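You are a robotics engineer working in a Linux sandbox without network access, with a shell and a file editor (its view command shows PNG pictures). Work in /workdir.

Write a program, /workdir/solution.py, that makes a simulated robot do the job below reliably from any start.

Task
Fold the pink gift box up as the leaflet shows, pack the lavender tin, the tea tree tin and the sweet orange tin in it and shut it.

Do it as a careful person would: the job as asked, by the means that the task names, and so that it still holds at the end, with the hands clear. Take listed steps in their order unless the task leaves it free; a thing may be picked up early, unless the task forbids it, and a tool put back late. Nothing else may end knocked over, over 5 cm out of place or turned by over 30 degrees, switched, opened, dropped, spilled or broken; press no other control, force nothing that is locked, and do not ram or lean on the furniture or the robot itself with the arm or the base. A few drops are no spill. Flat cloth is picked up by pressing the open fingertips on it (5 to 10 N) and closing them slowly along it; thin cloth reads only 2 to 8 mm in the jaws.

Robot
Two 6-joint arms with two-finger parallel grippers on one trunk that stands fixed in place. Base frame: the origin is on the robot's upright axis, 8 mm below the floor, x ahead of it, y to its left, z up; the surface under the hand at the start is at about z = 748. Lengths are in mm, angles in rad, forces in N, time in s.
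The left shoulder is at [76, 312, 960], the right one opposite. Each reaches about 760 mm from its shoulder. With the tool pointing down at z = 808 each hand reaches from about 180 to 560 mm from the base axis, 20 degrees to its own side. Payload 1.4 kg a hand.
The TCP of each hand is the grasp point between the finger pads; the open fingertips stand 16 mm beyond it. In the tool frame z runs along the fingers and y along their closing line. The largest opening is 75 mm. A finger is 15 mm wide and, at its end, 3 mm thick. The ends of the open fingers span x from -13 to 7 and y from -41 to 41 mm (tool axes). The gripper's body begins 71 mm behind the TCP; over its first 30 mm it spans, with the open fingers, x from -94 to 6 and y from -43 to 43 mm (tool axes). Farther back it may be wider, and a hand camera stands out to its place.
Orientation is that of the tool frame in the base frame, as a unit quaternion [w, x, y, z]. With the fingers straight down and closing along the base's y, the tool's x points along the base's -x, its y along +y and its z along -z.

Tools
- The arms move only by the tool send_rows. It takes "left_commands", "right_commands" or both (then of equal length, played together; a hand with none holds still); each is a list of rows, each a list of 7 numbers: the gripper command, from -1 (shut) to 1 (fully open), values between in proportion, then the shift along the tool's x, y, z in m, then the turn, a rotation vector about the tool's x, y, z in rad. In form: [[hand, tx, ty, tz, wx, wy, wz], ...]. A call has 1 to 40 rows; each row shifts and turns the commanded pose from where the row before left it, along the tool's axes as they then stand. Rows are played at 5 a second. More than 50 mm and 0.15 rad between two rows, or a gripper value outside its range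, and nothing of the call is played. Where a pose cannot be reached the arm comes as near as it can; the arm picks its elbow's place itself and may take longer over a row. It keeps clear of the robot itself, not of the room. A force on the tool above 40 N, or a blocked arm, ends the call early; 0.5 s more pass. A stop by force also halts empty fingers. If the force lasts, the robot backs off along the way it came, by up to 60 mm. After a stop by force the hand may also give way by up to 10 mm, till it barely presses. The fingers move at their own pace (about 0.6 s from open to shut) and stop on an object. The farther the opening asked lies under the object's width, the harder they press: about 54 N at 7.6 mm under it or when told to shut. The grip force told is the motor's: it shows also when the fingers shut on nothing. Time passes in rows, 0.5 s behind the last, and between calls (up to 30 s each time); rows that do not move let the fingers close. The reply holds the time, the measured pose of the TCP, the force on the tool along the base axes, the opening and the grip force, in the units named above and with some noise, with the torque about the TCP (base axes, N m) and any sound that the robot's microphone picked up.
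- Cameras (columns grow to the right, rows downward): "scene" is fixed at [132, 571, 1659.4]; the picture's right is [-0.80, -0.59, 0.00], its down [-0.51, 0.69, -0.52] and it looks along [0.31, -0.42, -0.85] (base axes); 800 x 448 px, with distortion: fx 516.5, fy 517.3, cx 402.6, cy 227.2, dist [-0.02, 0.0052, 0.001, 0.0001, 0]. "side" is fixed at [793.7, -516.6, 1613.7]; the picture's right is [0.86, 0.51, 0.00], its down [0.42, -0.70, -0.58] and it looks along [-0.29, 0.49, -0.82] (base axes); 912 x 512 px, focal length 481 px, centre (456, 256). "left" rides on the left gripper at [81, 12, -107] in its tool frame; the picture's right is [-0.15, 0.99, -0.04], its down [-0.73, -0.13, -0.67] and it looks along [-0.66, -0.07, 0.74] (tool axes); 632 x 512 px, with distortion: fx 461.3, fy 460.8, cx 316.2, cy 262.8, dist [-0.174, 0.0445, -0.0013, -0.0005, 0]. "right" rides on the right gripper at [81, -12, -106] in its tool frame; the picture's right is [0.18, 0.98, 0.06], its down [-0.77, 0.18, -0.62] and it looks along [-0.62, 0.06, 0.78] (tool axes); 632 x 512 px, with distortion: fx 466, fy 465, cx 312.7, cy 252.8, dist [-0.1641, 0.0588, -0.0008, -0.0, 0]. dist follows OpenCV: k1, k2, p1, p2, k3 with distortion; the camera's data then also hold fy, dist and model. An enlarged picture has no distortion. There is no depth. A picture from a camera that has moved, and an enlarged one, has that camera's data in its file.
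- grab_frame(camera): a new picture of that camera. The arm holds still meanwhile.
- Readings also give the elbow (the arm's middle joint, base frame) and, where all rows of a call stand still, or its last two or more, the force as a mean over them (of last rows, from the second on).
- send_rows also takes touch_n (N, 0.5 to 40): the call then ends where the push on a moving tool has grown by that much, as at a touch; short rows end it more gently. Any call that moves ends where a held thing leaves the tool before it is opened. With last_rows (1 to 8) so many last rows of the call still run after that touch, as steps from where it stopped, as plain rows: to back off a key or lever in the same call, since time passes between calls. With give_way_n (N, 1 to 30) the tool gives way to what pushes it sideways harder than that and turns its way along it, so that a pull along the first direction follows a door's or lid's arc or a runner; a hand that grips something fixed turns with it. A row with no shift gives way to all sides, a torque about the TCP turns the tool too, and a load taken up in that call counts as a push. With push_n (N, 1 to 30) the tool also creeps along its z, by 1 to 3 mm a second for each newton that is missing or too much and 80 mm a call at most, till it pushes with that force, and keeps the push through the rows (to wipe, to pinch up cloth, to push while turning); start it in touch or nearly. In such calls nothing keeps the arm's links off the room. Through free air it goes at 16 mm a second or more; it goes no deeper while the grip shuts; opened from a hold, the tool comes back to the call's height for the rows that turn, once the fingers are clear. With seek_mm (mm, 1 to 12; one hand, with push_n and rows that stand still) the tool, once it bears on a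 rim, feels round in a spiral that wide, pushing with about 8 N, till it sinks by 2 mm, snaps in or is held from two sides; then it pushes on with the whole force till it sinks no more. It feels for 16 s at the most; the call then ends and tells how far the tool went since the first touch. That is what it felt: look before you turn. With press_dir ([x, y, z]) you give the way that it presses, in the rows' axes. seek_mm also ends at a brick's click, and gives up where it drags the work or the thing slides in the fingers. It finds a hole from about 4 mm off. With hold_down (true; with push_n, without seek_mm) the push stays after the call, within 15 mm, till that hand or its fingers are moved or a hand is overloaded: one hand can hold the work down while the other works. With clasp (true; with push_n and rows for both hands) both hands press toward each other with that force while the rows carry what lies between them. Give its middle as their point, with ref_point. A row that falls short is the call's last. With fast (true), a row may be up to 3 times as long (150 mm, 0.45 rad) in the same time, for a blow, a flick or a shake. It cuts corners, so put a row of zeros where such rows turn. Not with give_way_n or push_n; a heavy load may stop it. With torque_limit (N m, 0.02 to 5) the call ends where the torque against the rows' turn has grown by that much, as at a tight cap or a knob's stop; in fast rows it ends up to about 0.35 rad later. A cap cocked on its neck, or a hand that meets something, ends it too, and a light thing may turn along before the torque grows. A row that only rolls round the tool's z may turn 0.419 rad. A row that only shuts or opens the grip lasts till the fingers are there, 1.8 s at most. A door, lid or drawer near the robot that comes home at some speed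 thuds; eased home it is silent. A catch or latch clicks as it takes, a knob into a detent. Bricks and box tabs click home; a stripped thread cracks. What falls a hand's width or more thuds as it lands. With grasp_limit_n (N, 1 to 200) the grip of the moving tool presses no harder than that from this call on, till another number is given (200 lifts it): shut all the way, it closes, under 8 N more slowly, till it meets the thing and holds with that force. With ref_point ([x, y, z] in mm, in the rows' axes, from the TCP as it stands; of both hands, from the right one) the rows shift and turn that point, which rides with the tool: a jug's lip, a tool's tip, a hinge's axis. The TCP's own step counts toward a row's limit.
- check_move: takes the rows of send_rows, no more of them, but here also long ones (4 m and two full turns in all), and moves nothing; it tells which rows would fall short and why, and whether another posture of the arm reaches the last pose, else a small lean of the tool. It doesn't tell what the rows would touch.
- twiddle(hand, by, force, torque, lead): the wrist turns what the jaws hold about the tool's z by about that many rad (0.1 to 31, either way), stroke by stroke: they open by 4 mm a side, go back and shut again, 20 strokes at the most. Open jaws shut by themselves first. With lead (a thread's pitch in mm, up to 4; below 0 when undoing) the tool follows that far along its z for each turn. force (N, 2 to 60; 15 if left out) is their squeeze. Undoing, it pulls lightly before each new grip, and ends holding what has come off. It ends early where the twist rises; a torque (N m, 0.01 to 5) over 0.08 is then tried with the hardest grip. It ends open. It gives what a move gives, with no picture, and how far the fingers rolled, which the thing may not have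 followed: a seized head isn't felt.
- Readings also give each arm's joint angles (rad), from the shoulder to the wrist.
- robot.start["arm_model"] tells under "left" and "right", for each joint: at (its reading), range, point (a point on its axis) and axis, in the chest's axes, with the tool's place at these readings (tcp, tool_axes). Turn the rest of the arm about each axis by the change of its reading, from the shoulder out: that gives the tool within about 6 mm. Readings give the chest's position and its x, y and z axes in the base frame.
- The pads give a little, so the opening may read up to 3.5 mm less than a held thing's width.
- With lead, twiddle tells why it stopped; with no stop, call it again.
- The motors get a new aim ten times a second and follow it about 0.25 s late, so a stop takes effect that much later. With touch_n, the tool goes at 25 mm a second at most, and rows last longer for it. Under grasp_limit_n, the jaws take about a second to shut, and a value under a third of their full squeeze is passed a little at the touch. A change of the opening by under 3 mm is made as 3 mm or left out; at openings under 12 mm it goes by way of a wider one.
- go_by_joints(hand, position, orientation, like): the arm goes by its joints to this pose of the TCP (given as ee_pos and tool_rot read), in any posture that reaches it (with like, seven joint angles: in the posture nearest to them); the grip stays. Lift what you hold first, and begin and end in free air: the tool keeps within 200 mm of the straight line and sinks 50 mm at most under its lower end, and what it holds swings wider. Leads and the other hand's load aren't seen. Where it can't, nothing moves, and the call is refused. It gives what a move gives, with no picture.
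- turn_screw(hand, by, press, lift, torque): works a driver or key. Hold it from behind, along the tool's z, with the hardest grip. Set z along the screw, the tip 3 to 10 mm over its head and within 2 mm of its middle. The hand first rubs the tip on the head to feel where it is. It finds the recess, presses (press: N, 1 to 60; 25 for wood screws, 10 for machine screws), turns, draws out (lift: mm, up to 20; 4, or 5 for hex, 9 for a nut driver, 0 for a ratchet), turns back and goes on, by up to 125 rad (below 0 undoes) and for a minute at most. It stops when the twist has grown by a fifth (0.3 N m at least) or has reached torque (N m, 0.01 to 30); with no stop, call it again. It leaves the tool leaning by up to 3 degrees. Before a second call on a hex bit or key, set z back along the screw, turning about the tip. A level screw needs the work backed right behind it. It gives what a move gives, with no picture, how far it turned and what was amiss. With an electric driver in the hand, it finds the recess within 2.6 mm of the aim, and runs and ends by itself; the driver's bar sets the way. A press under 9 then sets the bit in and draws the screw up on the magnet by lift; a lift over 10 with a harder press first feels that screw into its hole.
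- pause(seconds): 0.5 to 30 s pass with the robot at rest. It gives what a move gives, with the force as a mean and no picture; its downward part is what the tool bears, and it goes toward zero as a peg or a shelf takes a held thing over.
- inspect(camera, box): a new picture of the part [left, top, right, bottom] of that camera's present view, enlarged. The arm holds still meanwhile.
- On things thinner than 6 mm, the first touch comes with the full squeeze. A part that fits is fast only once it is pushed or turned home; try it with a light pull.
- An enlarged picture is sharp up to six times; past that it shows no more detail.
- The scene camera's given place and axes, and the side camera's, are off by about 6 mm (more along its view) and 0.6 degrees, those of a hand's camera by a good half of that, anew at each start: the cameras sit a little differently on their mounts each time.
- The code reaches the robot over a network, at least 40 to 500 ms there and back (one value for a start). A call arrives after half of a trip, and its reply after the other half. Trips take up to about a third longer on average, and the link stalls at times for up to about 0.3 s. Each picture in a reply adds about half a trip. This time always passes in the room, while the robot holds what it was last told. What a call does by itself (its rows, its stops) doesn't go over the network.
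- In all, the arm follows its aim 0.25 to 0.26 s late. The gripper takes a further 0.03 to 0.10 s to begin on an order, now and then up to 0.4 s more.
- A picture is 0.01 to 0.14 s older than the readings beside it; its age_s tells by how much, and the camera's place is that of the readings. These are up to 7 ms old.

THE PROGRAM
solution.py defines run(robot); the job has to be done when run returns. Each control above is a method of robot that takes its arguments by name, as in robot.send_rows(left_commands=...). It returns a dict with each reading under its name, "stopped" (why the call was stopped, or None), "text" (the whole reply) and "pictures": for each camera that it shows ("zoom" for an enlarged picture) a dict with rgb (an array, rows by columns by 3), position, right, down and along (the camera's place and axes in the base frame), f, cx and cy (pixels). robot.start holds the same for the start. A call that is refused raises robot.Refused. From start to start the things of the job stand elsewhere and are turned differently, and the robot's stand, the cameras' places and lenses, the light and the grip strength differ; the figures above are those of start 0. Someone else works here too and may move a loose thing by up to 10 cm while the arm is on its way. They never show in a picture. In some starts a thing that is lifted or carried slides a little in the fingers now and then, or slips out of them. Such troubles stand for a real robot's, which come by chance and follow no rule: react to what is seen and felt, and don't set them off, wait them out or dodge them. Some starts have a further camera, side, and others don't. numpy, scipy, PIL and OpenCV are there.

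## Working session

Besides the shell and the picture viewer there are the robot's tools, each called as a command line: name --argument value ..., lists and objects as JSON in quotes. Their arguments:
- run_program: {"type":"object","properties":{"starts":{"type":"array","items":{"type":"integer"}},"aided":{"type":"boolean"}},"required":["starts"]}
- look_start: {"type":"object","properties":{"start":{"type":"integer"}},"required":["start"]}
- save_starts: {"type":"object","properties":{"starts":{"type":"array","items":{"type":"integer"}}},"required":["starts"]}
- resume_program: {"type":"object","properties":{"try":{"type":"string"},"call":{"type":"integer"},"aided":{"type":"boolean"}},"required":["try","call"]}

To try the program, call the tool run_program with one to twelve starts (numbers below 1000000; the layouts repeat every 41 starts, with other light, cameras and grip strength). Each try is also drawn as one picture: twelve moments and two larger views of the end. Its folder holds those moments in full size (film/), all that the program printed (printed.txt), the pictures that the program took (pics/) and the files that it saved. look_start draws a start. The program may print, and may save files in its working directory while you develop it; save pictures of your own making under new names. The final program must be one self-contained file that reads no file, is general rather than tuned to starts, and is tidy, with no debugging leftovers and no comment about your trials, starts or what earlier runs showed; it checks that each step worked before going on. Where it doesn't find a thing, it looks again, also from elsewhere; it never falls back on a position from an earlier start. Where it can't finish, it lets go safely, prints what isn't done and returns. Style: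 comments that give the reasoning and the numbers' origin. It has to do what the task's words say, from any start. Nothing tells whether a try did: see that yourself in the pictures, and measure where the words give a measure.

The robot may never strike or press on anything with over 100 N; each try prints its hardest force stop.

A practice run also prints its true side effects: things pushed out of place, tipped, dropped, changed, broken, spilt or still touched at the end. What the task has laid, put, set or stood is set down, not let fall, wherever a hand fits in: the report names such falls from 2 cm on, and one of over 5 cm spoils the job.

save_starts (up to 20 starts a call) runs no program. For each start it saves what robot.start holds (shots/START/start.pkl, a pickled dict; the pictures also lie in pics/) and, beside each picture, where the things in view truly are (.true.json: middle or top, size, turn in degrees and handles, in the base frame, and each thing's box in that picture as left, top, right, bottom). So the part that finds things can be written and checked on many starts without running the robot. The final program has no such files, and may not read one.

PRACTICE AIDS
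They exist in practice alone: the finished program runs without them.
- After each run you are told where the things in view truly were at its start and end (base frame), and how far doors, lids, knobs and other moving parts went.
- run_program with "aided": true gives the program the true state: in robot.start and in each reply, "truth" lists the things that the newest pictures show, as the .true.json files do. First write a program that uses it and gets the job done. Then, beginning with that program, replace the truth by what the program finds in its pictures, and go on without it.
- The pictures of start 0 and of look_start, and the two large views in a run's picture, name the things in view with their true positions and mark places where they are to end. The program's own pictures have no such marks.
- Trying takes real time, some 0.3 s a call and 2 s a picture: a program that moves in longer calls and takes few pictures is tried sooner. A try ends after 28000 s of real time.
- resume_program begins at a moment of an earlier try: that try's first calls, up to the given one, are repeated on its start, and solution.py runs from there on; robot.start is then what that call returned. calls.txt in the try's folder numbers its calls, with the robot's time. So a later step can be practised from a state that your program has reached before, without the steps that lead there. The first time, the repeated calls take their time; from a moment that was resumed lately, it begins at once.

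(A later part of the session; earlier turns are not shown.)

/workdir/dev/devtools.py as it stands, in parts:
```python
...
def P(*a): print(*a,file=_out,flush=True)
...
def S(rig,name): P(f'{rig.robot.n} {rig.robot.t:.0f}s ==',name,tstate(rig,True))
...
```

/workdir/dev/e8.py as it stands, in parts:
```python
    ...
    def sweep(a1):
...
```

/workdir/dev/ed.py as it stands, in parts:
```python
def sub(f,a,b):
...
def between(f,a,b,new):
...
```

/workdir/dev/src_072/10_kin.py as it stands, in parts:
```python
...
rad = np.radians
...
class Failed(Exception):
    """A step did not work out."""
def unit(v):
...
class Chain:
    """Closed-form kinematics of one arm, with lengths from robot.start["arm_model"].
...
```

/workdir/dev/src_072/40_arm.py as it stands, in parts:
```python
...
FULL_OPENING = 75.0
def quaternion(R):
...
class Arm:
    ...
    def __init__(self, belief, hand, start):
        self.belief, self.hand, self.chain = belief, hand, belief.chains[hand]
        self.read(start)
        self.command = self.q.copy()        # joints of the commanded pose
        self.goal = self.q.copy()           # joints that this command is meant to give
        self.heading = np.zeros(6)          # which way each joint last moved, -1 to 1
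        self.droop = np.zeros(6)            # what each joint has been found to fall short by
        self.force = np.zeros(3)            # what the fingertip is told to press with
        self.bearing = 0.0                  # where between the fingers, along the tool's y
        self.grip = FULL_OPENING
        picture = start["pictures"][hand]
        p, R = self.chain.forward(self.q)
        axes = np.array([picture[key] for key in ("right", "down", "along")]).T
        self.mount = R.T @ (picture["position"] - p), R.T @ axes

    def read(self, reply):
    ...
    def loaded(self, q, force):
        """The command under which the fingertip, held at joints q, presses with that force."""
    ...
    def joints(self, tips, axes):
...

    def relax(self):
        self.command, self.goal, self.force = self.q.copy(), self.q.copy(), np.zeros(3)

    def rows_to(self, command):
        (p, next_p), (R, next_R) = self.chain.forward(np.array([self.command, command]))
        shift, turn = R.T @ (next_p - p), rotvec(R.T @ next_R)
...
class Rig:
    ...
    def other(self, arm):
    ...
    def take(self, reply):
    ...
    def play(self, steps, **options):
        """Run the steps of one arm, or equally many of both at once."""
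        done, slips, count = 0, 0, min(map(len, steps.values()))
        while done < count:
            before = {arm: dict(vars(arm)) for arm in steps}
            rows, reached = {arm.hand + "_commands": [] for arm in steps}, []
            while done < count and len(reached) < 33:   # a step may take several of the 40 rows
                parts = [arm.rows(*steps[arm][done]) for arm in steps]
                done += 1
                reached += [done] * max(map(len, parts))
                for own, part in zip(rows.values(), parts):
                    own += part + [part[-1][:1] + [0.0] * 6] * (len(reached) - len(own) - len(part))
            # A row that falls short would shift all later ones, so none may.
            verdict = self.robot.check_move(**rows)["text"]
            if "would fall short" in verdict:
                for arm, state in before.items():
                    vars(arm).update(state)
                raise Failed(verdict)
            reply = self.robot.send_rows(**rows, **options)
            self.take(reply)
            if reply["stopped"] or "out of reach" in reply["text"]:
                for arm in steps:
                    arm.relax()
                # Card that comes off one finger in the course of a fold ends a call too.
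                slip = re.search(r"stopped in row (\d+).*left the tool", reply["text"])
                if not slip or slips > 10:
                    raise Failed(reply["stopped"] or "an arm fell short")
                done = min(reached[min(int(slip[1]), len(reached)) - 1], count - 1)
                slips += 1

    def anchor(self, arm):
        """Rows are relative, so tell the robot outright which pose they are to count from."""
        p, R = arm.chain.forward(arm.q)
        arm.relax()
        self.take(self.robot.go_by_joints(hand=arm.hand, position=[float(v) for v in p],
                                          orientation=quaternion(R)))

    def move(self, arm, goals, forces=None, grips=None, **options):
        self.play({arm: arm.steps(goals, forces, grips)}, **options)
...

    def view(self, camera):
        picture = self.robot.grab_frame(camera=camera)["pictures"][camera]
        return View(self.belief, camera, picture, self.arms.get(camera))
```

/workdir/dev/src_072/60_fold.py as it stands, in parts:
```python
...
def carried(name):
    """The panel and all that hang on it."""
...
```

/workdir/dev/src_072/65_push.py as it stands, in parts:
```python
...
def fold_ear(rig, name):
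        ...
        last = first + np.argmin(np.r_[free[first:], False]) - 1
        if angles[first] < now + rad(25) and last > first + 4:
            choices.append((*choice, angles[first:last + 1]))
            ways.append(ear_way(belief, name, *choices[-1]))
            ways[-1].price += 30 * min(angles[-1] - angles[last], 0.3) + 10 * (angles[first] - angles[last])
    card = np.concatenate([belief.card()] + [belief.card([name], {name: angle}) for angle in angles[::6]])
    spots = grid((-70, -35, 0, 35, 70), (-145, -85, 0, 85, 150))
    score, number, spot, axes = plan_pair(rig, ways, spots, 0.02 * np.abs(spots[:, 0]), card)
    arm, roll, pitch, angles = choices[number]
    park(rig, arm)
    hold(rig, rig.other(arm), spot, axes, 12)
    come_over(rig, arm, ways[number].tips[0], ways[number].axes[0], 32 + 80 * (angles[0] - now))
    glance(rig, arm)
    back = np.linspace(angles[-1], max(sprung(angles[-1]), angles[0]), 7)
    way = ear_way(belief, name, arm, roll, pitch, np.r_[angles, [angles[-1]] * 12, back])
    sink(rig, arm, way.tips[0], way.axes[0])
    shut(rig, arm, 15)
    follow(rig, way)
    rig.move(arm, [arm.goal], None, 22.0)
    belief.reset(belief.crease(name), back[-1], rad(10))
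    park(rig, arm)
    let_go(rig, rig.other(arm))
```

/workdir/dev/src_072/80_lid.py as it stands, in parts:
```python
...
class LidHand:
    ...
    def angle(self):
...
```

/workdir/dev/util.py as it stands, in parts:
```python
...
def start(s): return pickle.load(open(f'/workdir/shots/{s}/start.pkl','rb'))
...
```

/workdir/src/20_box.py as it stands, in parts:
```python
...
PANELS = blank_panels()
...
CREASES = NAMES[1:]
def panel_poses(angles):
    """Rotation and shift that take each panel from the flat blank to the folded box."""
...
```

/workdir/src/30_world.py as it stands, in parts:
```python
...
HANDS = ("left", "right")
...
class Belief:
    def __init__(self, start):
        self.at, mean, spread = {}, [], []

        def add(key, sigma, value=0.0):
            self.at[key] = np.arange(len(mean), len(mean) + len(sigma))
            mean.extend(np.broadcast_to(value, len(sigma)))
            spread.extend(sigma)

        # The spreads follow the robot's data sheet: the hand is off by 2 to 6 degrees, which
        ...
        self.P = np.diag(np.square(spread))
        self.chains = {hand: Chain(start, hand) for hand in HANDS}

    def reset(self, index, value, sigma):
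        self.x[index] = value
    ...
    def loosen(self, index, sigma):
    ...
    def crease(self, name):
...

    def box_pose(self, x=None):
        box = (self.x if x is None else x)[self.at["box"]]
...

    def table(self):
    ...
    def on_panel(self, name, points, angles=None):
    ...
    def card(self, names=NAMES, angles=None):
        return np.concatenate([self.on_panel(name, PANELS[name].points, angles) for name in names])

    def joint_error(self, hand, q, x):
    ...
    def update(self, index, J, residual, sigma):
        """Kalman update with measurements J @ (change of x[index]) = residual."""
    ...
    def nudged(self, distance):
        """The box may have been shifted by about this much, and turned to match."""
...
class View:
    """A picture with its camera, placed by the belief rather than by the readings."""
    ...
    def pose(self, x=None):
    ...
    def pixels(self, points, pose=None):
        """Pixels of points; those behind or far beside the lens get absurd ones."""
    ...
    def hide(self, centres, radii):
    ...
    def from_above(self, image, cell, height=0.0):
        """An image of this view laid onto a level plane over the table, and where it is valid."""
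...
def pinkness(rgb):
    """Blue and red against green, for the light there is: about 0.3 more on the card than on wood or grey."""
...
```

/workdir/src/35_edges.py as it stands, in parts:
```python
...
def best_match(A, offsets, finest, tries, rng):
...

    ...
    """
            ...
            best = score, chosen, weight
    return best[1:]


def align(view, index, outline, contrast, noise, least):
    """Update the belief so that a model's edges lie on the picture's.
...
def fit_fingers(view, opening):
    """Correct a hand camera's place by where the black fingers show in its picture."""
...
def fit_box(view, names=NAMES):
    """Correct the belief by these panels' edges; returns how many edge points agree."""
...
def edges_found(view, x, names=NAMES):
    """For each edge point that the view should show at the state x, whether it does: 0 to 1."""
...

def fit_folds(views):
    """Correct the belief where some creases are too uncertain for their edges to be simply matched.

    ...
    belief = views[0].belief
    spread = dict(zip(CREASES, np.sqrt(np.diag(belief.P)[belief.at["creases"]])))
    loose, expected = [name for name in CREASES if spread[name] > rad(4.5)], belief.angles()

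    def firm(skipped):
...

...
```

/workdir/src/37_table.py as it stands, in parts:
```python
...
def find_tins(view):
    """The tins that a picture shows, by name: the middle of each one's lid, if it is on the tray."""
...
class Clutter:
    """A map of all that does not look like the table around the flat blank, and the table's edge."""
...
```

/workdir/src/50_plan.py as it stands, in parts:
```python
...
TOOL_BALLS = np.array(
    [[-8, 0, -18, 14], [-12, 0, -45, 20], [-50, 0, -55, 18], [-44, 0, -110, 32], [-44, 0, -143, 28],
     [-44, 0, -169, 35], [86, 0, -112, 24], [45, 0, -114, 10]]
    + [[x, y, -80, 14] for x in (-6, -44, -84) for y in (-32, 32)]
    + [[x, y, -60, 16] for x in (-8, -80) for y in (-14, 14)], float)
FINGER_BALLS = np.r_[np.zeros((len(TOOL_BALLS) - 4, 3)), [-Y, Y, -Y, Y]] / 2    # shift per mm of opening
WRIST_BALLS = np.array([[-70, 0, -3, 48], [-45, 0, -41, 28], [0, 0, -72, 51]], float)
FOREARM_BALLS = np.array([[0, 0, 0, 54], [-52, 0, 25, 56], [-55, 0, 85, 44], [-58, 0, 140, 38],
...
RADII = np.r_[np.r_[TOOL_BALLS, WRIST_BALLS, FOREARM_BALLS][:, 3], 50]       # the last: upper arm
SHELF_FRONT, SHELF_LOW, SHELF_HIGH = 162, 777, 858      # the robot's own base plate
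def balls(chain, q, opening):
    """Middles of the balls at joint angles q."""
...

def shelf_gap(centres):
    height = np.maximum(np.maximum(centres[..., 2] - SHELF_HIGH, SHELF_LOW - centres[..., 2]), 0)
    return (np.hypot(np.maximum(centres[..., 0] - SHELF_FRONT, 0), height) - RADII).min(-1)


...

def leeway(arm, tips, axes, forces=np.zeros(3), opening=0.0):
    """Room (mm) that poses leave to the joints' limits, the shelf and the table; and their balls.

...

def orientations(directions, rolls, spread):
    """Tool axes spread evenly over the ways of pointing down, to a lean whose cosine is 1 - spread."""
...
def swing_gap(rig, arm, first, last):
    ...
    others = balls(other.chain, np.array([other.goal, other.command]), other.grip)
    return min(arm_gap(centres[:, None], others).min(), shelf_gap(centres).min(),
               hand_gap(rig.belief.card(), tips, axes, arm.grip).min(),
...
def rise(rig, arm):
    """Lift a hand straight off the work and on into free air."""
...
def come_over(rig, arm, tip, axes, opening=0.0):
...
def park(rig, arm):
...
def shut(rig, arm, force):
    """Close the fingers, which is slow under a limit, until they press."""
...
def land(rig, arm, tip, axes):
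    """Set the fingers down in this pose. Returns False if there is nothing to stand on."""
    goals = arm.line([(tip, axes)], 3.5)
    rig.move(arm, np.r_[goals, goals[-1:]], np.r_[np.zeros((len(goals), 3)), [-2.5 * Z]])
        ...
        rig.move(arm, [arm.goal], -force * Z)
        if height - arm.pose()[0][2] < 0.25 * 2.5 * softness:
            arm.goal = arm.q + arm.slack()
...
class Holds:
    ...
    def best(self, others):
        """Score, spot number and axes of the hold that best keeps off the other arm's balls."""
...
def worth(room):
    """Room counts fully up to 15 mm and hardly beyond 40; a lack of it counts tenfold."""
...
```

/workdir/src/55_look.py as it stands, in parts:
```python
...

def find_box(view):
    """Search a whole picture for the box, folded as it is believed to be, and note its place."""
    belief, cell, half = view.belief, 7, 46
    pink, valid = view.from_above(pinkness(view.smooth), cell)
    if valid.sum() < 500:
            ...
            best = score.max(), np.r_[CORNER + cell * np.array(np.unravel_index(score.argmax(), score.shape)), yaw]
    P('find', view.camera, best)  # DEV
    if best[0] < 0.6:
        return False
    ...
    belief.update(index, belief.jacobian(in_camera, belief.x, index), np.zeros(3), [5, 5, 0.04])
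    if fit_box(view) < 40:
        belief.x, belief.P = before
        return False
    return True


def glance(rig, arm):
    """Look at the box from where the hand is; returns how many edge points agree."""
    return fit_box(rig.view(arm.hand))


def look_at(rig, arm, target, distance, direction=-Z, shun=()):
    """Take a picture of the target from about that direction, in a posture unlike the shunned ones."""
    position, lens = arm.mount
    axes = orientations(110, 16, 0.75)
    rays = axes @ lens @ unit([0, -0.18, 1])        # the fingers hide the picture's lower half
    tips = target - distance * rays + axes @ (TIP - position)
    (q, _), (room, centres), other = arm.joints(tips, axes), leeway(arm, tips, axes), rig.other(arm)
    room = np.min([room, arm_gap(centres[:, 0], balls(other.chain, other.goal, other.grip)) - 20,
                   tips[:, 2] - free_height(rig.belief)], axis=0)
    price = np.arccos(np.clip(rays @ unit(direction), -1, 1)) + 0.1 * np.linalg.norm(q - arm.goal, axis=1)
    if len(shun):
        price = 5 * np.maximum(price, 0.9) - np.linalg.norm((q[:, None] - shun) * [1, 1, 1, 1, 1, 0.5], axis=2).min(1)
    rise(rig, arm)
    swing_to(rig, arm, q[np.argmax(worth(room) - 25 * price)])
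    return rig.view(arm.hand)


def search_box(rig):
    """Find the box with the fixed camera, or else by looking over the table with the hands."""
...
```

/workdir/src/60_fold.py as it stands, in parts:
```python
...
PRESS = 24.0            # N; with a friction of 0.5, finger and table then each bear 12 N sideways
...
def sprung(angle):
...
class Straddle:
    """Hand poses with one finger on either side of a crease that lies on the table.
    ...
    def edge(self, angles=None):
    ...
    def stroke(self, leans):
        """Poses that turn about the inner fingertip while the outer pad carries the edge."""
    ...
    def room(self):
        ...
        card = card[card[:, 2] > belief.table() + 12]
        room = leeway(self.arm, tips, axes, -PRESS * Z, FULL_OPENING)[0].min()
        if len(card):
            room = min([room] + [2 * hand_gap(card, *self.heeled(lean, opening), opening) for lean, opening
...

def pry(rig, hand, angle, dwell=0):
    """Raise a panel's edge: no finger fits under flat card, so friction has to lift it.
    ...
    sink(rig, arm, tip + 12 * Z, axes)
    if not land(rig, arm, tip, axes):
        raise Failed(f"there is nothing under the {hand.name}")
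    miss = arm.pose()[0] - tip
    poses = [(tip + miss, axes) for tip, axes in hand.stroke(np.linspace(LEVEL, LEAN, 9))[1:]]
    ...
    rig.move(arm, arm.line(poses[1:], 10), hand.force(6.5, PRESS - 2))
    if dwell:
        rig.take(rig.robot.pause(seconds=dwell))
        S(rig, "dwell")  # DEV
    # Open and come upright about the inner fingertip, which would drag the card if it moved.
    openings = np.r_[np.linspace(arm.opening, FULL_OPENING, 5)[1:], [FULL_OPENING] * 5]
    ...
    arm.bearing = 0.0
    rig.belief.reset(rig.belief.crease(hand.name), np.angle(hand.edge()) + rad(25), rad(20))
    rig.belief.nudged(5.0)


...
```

View /workdir/pics/w.png

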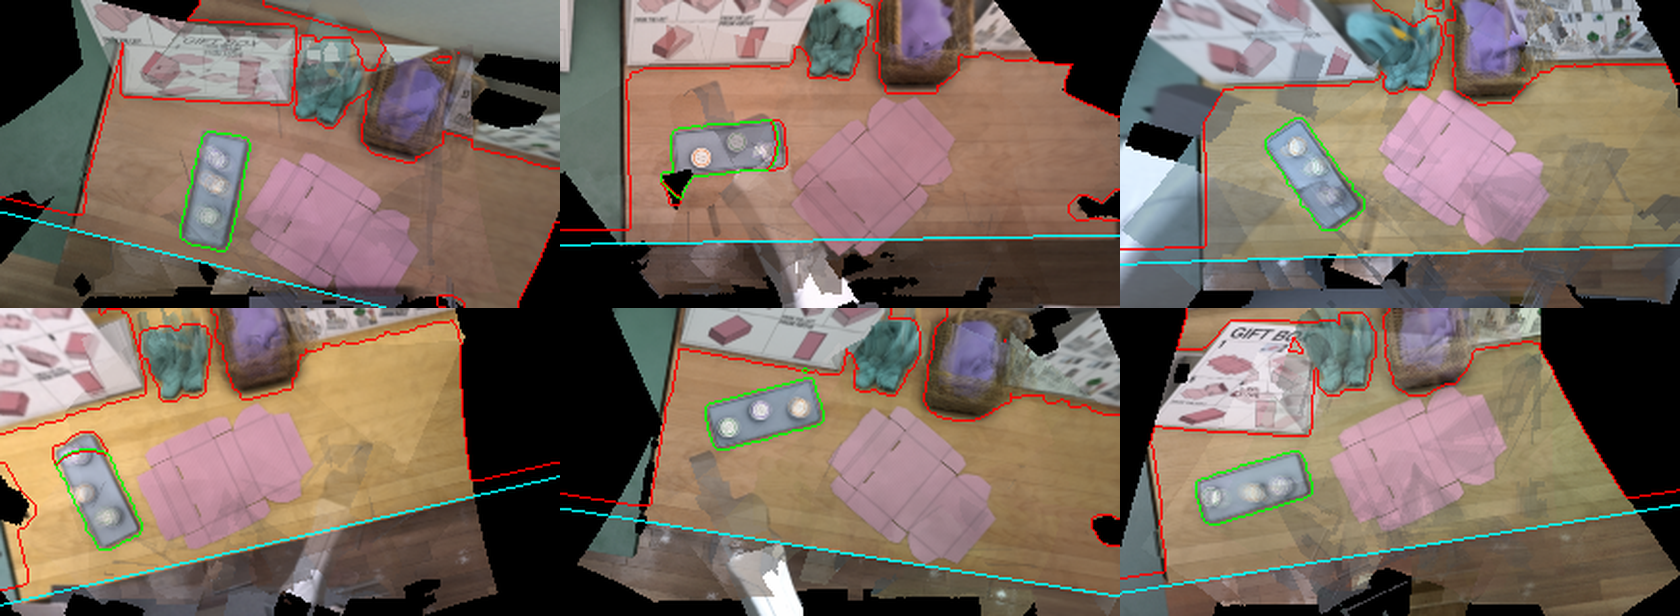

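```bash
cd /workdir && cp -r src dev/src_075 && cat > /tmp/e.py <<'EOF'
exec(open('/workdir/dev/ed.py').read())
# ---- world
sub('src/30_world.py','''        self.chains = {hand: Chain(start, hand) for hand in HANDS}
''','''        self.chains = {hand: Chain(start, hand) for hand in HANDS}
        self.clutter, self.tins = None, {}
''')
sub('src/30_world.py','''    def box_pose(self''','''    def spreads(self):
        return dict(zip(CREASES, np.sqrt(np.diag(self.P)[self.at["creases"]])))

    def expect(self, name, angle, degrees):
        """A crease should now stand at this angle, give or take so many degrees."""
        self.reset(self.crease(name), angle, rad(degrees))

    def doubt(self, names, degrees):
        self.loosen([self.crease(name) for name in names], rad(degrees))

    def standing(self):
        """The creases that are no longer flat."""
        return [name for name, angle in self.angles().items() if abs(angle) > rad(6)]

    def place(self):
        """The box's x, y and yaw."""
        return self.x[self.at["box"][[0, 1, 3]]]

    def put(self, place):
        self.x[self.at["box"][[0, 1, 3]]] = place

    def box_pose(self''')
sub('src/30_world.py','''        return np.concatenate([self.on_panel(name, PANELS[name].points, angles) for name in names])
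''','''        poses, (origin, turn) = panel_poses({**self.angles(), **(angles or {})}), self.box_pose()
        return origin + np.concatenate([PANELS[name].points @ poses[name][0].T + poses[name][1]
                                        for name in names]) @ turn.T
''')
sub('src/30_world.py','def standing(self)','def folded(self)')
# ---- arm
sub('src/40_arm.py','''                for arm in steps:
                    arm.relax()''','''                for arm in self.arms.values() if reply["stopped"] else steps:
                    arm.relax()''')
sub('src/40_arm.py','''    def relax(self):
        self.command, self.goal, self.force = self.q.copy(), self.q.copy(), np.zeros(3)
''','''    def relax(self):
        """After a stop the robot counts its rows from about where the arm has got to."""
        self.command, self.goal, self.force = self.q.copy(), self.q.copy(), np.zeros(3)
        self.adrift = True
''')
sub('src/40_arm.py','''        self.grip = FULL_OPENING
''','''        self.grip = FULL_OPENING
        self.adrift = True                  # the robot's commanded pose may differ from ours
''')
sub('src/40_arm.py','''orientation=quaternion(R)))
''','''orientation=quaternion(R)))
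        arm.adrift = False
''')
between('src/40_arm.py','    def view(self',None,'''    def view(self, camera, box=None):
        """A new picture, or an enlarged part of one, with the arms blanked out."""
        if box is None:
            picture = self.robot.grab_frame(camera=camera)["pictures"][camera]
        else:
            picture = self.robot.inspect(camera=camera, box=box)["pictures"]["zoom"]
        view = View(self.belief, camera, picture, self.arms.get(camera))
        for arm in self.arms.values():
            if arm.hand != camera:
                view.hide(balls(arm.chain, arm.q, arm.opening), RADII)
        return view
''')
# ---- plan
sub('src/50_plan.py','''def shelf_gap(centres):
    height = np.maximum(np.maximum(centres[..., 2] - SHELF_HIGH, SHELF_LOW - centres[..., 2]), 0)
    return (np.hypot(np.maximum(centres[..., 0] - SHELF_FRONT, 0), height) - RADII).min(-1)
''','''def body_gap(chain, centres):
    """Least distance of an arm's balls from the base plate, and of its hand's from its own shoulder."""
    height = np.maximum(np.maximum(centres[..., 2] - SHELF_HIGH, SHELF_LOW - centres[..., 2]), 0)
    shelf = np.hypot(np.maximum(centres[..., 0] - SHELF_FRONT, 0), height) - RADII
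    shoulder = np.linalg.norm((centres - chain.base)[..., :2], axis=-1) - RADII - 85
    return np.minimum(shelf.min(-1), shoulder[..., :len(TOOL_BALLS)].min(-1))
''')
sub('src/50_plan.py','shelf_gap(centres).min(),','body_gap(arm.chain, centres).min(),')
between('src/50_plan.py','def leeway','def orientations','''def leeway(arm, tips, axes, forces=np.zeros(3), opening=0.0, tray=True):
    """Room (mm) that poses leave to the robot's limits, the table and its clutter; and their balls.

    The robot checks the commanded pose, which a pressing arm lags well behind, so both count.
    """
    chain, belief, opening = arm.chain, arm.belief, np.asarray(opening, float)[..., None, None]
    q, room = arm.joints(tips, axes)
    command = arm.loaded(q, forces)
    room = np.minimum(room, np.minimum(command - chain.low + [0, 0, 0.1, 0, 0, 0], chain.high - command).min(-1))
    centres = balls(chain, np.stack([q, command], axis=-2), opening[..., None])
    above = (centres[..., 0, 3:, 2] - RADII[3:]).min(-1) - belief.table()
    rooms = [250 * room - 8, body_gap(chain, centres).min(-1) - 6, 1.5 * above - 6]
    if belief.clutter:
        hand = tips[..., None, :] + (HAND_BALLS[:, :3] + opening * HAND_SHIFTS) @ axes.swapaxes(-1, -2)
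        rooms.append((belief.clutter.gap(hand, tray) - HAND_BALLS[:, 3]).min(-1))
    return np.min(rooms, axis=0), centres


''')
sub('src/50_plan.py','WRIST_BALLS = ','''HAND_BALLS = np.r_[TOOL_BALLS, [[x, side * y, z, r] for x, y, z, r in ((0, 2, 10, 7), (-14, 6, -25, 14))
                                for side in (-1, 1)]]
HAND_SHIFTS = np.r_[FINGER_BALLS, FINGER_BALLS[-4:]]
WRIST_BALLS = ''')
sub('src/50_plan.py','''    """Set the fingers down in this pose. Returns False if there is nothing to stand on."""
''','''    """Set the fingers down in this pose, where they must find something to stand on."""
''')
sub('src/50_plan.py','< 0.25 * 2.5 * softness:','< 0.25 * 2.5 * softness and abs(height - tip[2]) < 9:')
sub('src/50_plan.py','''            return True
    return False
''','''            return
    raise Failed(f"the {arm.hand} hand did not come down on the card")
''')
sub('src/50_plan.py','''    if not land(rig, arm, tip, axes):
        raise Failed("the box was not under the holding hand")
''','''    land(rig, arm, tip, axes)
''')
sub('src/60_fold.py','''    if not land(rig, arm, tip, axes):
        raise Failed(f"there is nothing under the {hand.name}")
''','''    land(rig, arm, tip, axes)
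''')
# ---- look
sub('src/55_look.py','view.from_above(pinkness(view.smooth), cell)','view.from_above(view.pink, cell)')
sub('src/55_look.py','if fit_box(view) < 40:','if fit_folds([view]) < FOUND:')
sub('src/55_look.py','def find_box(view):','''FOUND = 0.6             # the box is where it is believed to be if this share of its edges shows


def find_box(view):''')
sub('src/55_look.py',"    P('find', view.camera, best)  # DEV\n",'')
between('src/55_look.py','def glance','def look_at','''def glance(rig, arm):
    """Look at the box from where the hand is, just before that goes down to it."""
    belief, view = rig.belief, rig.view(arm.hand)
    before = belief.x.copy(), belief.P.copy()
    fit_box(view)
    found = edges_found(view, belief.x)
    if len(found) > 40 and found.mean() < 0.45:
        belief.x, belief.P = before
        raise Failed("the box is not as it was")


def close_up(rig, target):
    """The fixed camera's enlarged picture of 200 mm around the target."""
    view = View(rig.belief, "scene", rig.robot.start["pictures"]["scene"])
    size = np.array(view.rgb.shape[1::-1])
    half = size * min(0.5, 200 * view.focal[1] / np.linalg.norm(target - view.position) / size[1])
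    middle = np.clip(view.pixels(target), half, size - half)
    return rig.view("scene", [int(v) for v in np.r_[middle - half, middle + half]])


''')
between('src/55_look.py','def search_box',None,'''def sweep(rig):
    """Pictures of the table within reach, one after the other; the first four cover most of it."""
    for x, y in ((400, 80), (420, 320), (420, -200), (420, -420), (560, 160), (540, 400), (300, 200),
                 (560, -80), (300, -20), (340, 480), (540, -380), (320, -560)):
        arm = rig.left if y > -50 else rig.right
        park(rig, rig.other(arm))
        yield look_at(rig, arm, np.array([x, y, rig.belief.table()]), 400)


def search_box(rig):
    """Find the box with the fixed camera, or else by looking over the table with the hands."""
    for arm in rig.arms.values():
        park(rig, arm)
    if not (find_box(rig.view("scene")) or any(map(find_box, sweep(rig)))):
        raise Failed("the box is nowhere to be seen")


def observe(rig):
    """Look the box over until its place and all its creases are known."""
    belief, postures = rig.belief, []
    for attempt in range(5):
        card = belief.card()
        target = (card.min(0) + card.max(0)) / 2
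        arm = min(rig.arms.values(), key=lambda arm: np.linalg.norm(arm.chain.base - target))
        park(rig, rig.other(arm))
        views = [look_at(rig, arm, target, 350, shun=postures), close_up(rig, target)]
        postures.append(arm.goal)
        before = belief.x.copy(), belief.P.copy()
        if fit_folds(views) < FOUND:
            belief.x, belief.P = before
            belief.doubt(belief.folded(), 15)
            if not any(map(find_box, views)):
                search_box(rig)
        elif attempt > 0 or max(belief.spreads().values()) < LOOSE:
            for name, spread in belief.spreads().items():
                if spread > LOOSE:          # hidden from all sides
                    belief.expect(name, belief.angles()[name], 3)
            return
    raise Failed("the box does not look as it should")


def survey(rig):
    """Learn both arms' errors from pictures of the flat blank, whose shape is known, and map the table."""
    belief, views = rig.belief, []
    for arm in rig.arms.values():
        fit_fingers(View(belief, arm.hand, rig.robot.start["pictures"][arm.hand], arm), arm.opening)
        rig.anchor(arm)
        arm.grip = 0.0
    search_box(rig)
    views.append(rig.view("scene"))
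    for arm in (rig.right, rig.left):
        park(rig, rig.other(arm))
        postures = []
        for distance in (400, 330, 300, 280, 280):
            views.append(look_at(rig, arm, belief.on_panel("floor", 30 * Y), distance, shun=postures))
            postures.append(arm.goal)
            before = belief.x.copy(), belief.P.copy()
            if fit_folds(views[-1:]) < FOUND:
                belief.x, belief.P = before
                find_box(views[-1])
    for number, view in enumerate(sweep(rig)):
        views.append(view)
        belief.tins.update(find_tins(view))
        if number >= 3 and len(belief.tins) == len(TIN_RINGS):
            break
    if not belief.tins:
        raise Failed("the tins are nowhere to be seen")
    belief.clutter = Clutter(views, belief.tins.values())
''')
sub('src/35_edges.py','''    spread = dict(zip(CREASES, np.sqrt(np.diag(belief.P)[belief.at["creases"]])))
    loose, expected = [name for name in CREASES if spread[name] > rad(4.5)], belief.angles()
''','''    expected, spread = belief.angles(), belief.spreads()
    loose = [name for name in CREASES if spread[name] > LOOSE]
''')
sub('src/35_edges.py','def fit_folds(views):','''LOOSE = rad(4.5)


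def fit_folds(views):''')
sub('src/55_look.py','def look_at(rig, arm, target, distance, direction=-Z, shun=()):','def look_at(rig, arm, target, distance, shun=()):')
sub('src/55_look.py','from about that direction, in a posture unlike','from above, or aslant in a posture unlike')
sub('src/55_look.py','np.arccos(np.clip(rays @ unit(direction), -1, 1))','np.arccos(np.clip(-rays[:, 2], -1, 1))')
# ---- pry
sub('src/60_fold.py','''        room = leeway(self.arm, tips, axes, -PRESS * Z, FULL_OPENING)[0].min()
''','''        room = leeway(self.arm, tips, axes, -PRESS * Z, [FULL_OPENING] * 3 + [15])[0].min()
''')
sub('src/60_fold.py','def pry(rig, hand, angle, dwell=0):','def pry(rig, hand, angle):')
sub('src/60_fold.py','''    if dwell:
        rig.take(rig.robot.pause(seconds=dwell))
        S(rig, "dwell")  # DEV
''','''    rig.take(rig.robot.pause(seconds=5))    # a crease takes its set within seconds
    S(rig, "dwell")  # DEV
''')
sub('src/60_fold.py','''    rig.belief.reset(rig.belief.crease(hand.name), np.angle(hand.edge()) + rad(25), rad(20))
    rig.belief.nudged(5.0)
''','''

# Where along each crease its panel has a straight edge to squeeze.
PRY_SPOTS = {"side": (0, -20, 20), "inner": (20, -20), "wing": (180, 172, 190), "flap": (0, -30, 30)}


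def raise_panel(rig, name, angle):
    """One stroke towards folding a panel over to that angle; from flat it gets to about 60 degrees."""
    belief = rig.belief
    hands = [Straddle(*choice) for choice in itertools.product(
        rig.arms.values(), [name], PRY_SPOTS[name.strip("+-")], (1, -1), rad([0, -10, 10]))]
    scores = [worth(hand.room()) - 30 * abs(hand.upright[2, 0])
              - 0.08 * np.linalg.norm(np.abs(hand.origin) - np.abs(hands[0].origin)) for hand in hands]
    yield max(scores)
    hand = hands[np.argmax(scores)]
    park(rig, rig.other(hand.arm))
    come_over(rig, hand.arm, *hand.stroke([])[0], FULL_OPENING)
    glance(rig, hand.arm)
    belief.doubt(carried(name), 20)
    belief.doubt(["front", "top"] if name == "inner" else [], 3)
    pry(rig, hand, angle)
    belief.expect(name, min(sprung(angle), 2.5 * belief.angles()[name] + rad(25)), 25)
    belief.nudged(5.0)
    rise(rig, hand.arm)
''')
# ---- pair ops
sub('src/65_push.py','    return best\n\n\ndef shove','    return best[0] - 12, *best[1:]      # so that it compares with one hand\'s score\n\n\ndef shove')
sub('src/65_push.py','''    arm, roll, pitch, angles = choices[number]
''','''    yield score
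    arm, roll, pitch, angles = choices[number]
''')
sub('src/65_push.py','''    shut(rig, arm, 15)
''','''    belief.doubt([name], 30)
    belief.doubt([PANELS[name].parent], 3)
    shut(rig, arm, 15)
''')
sub('src/65_push.py','belief.reset(belief.crease(name), back[-1], rad(10))','belief.expect(name, back[-1], 35)')
EOF
python3 /tmp/e.py
```

```text
(no output)
```

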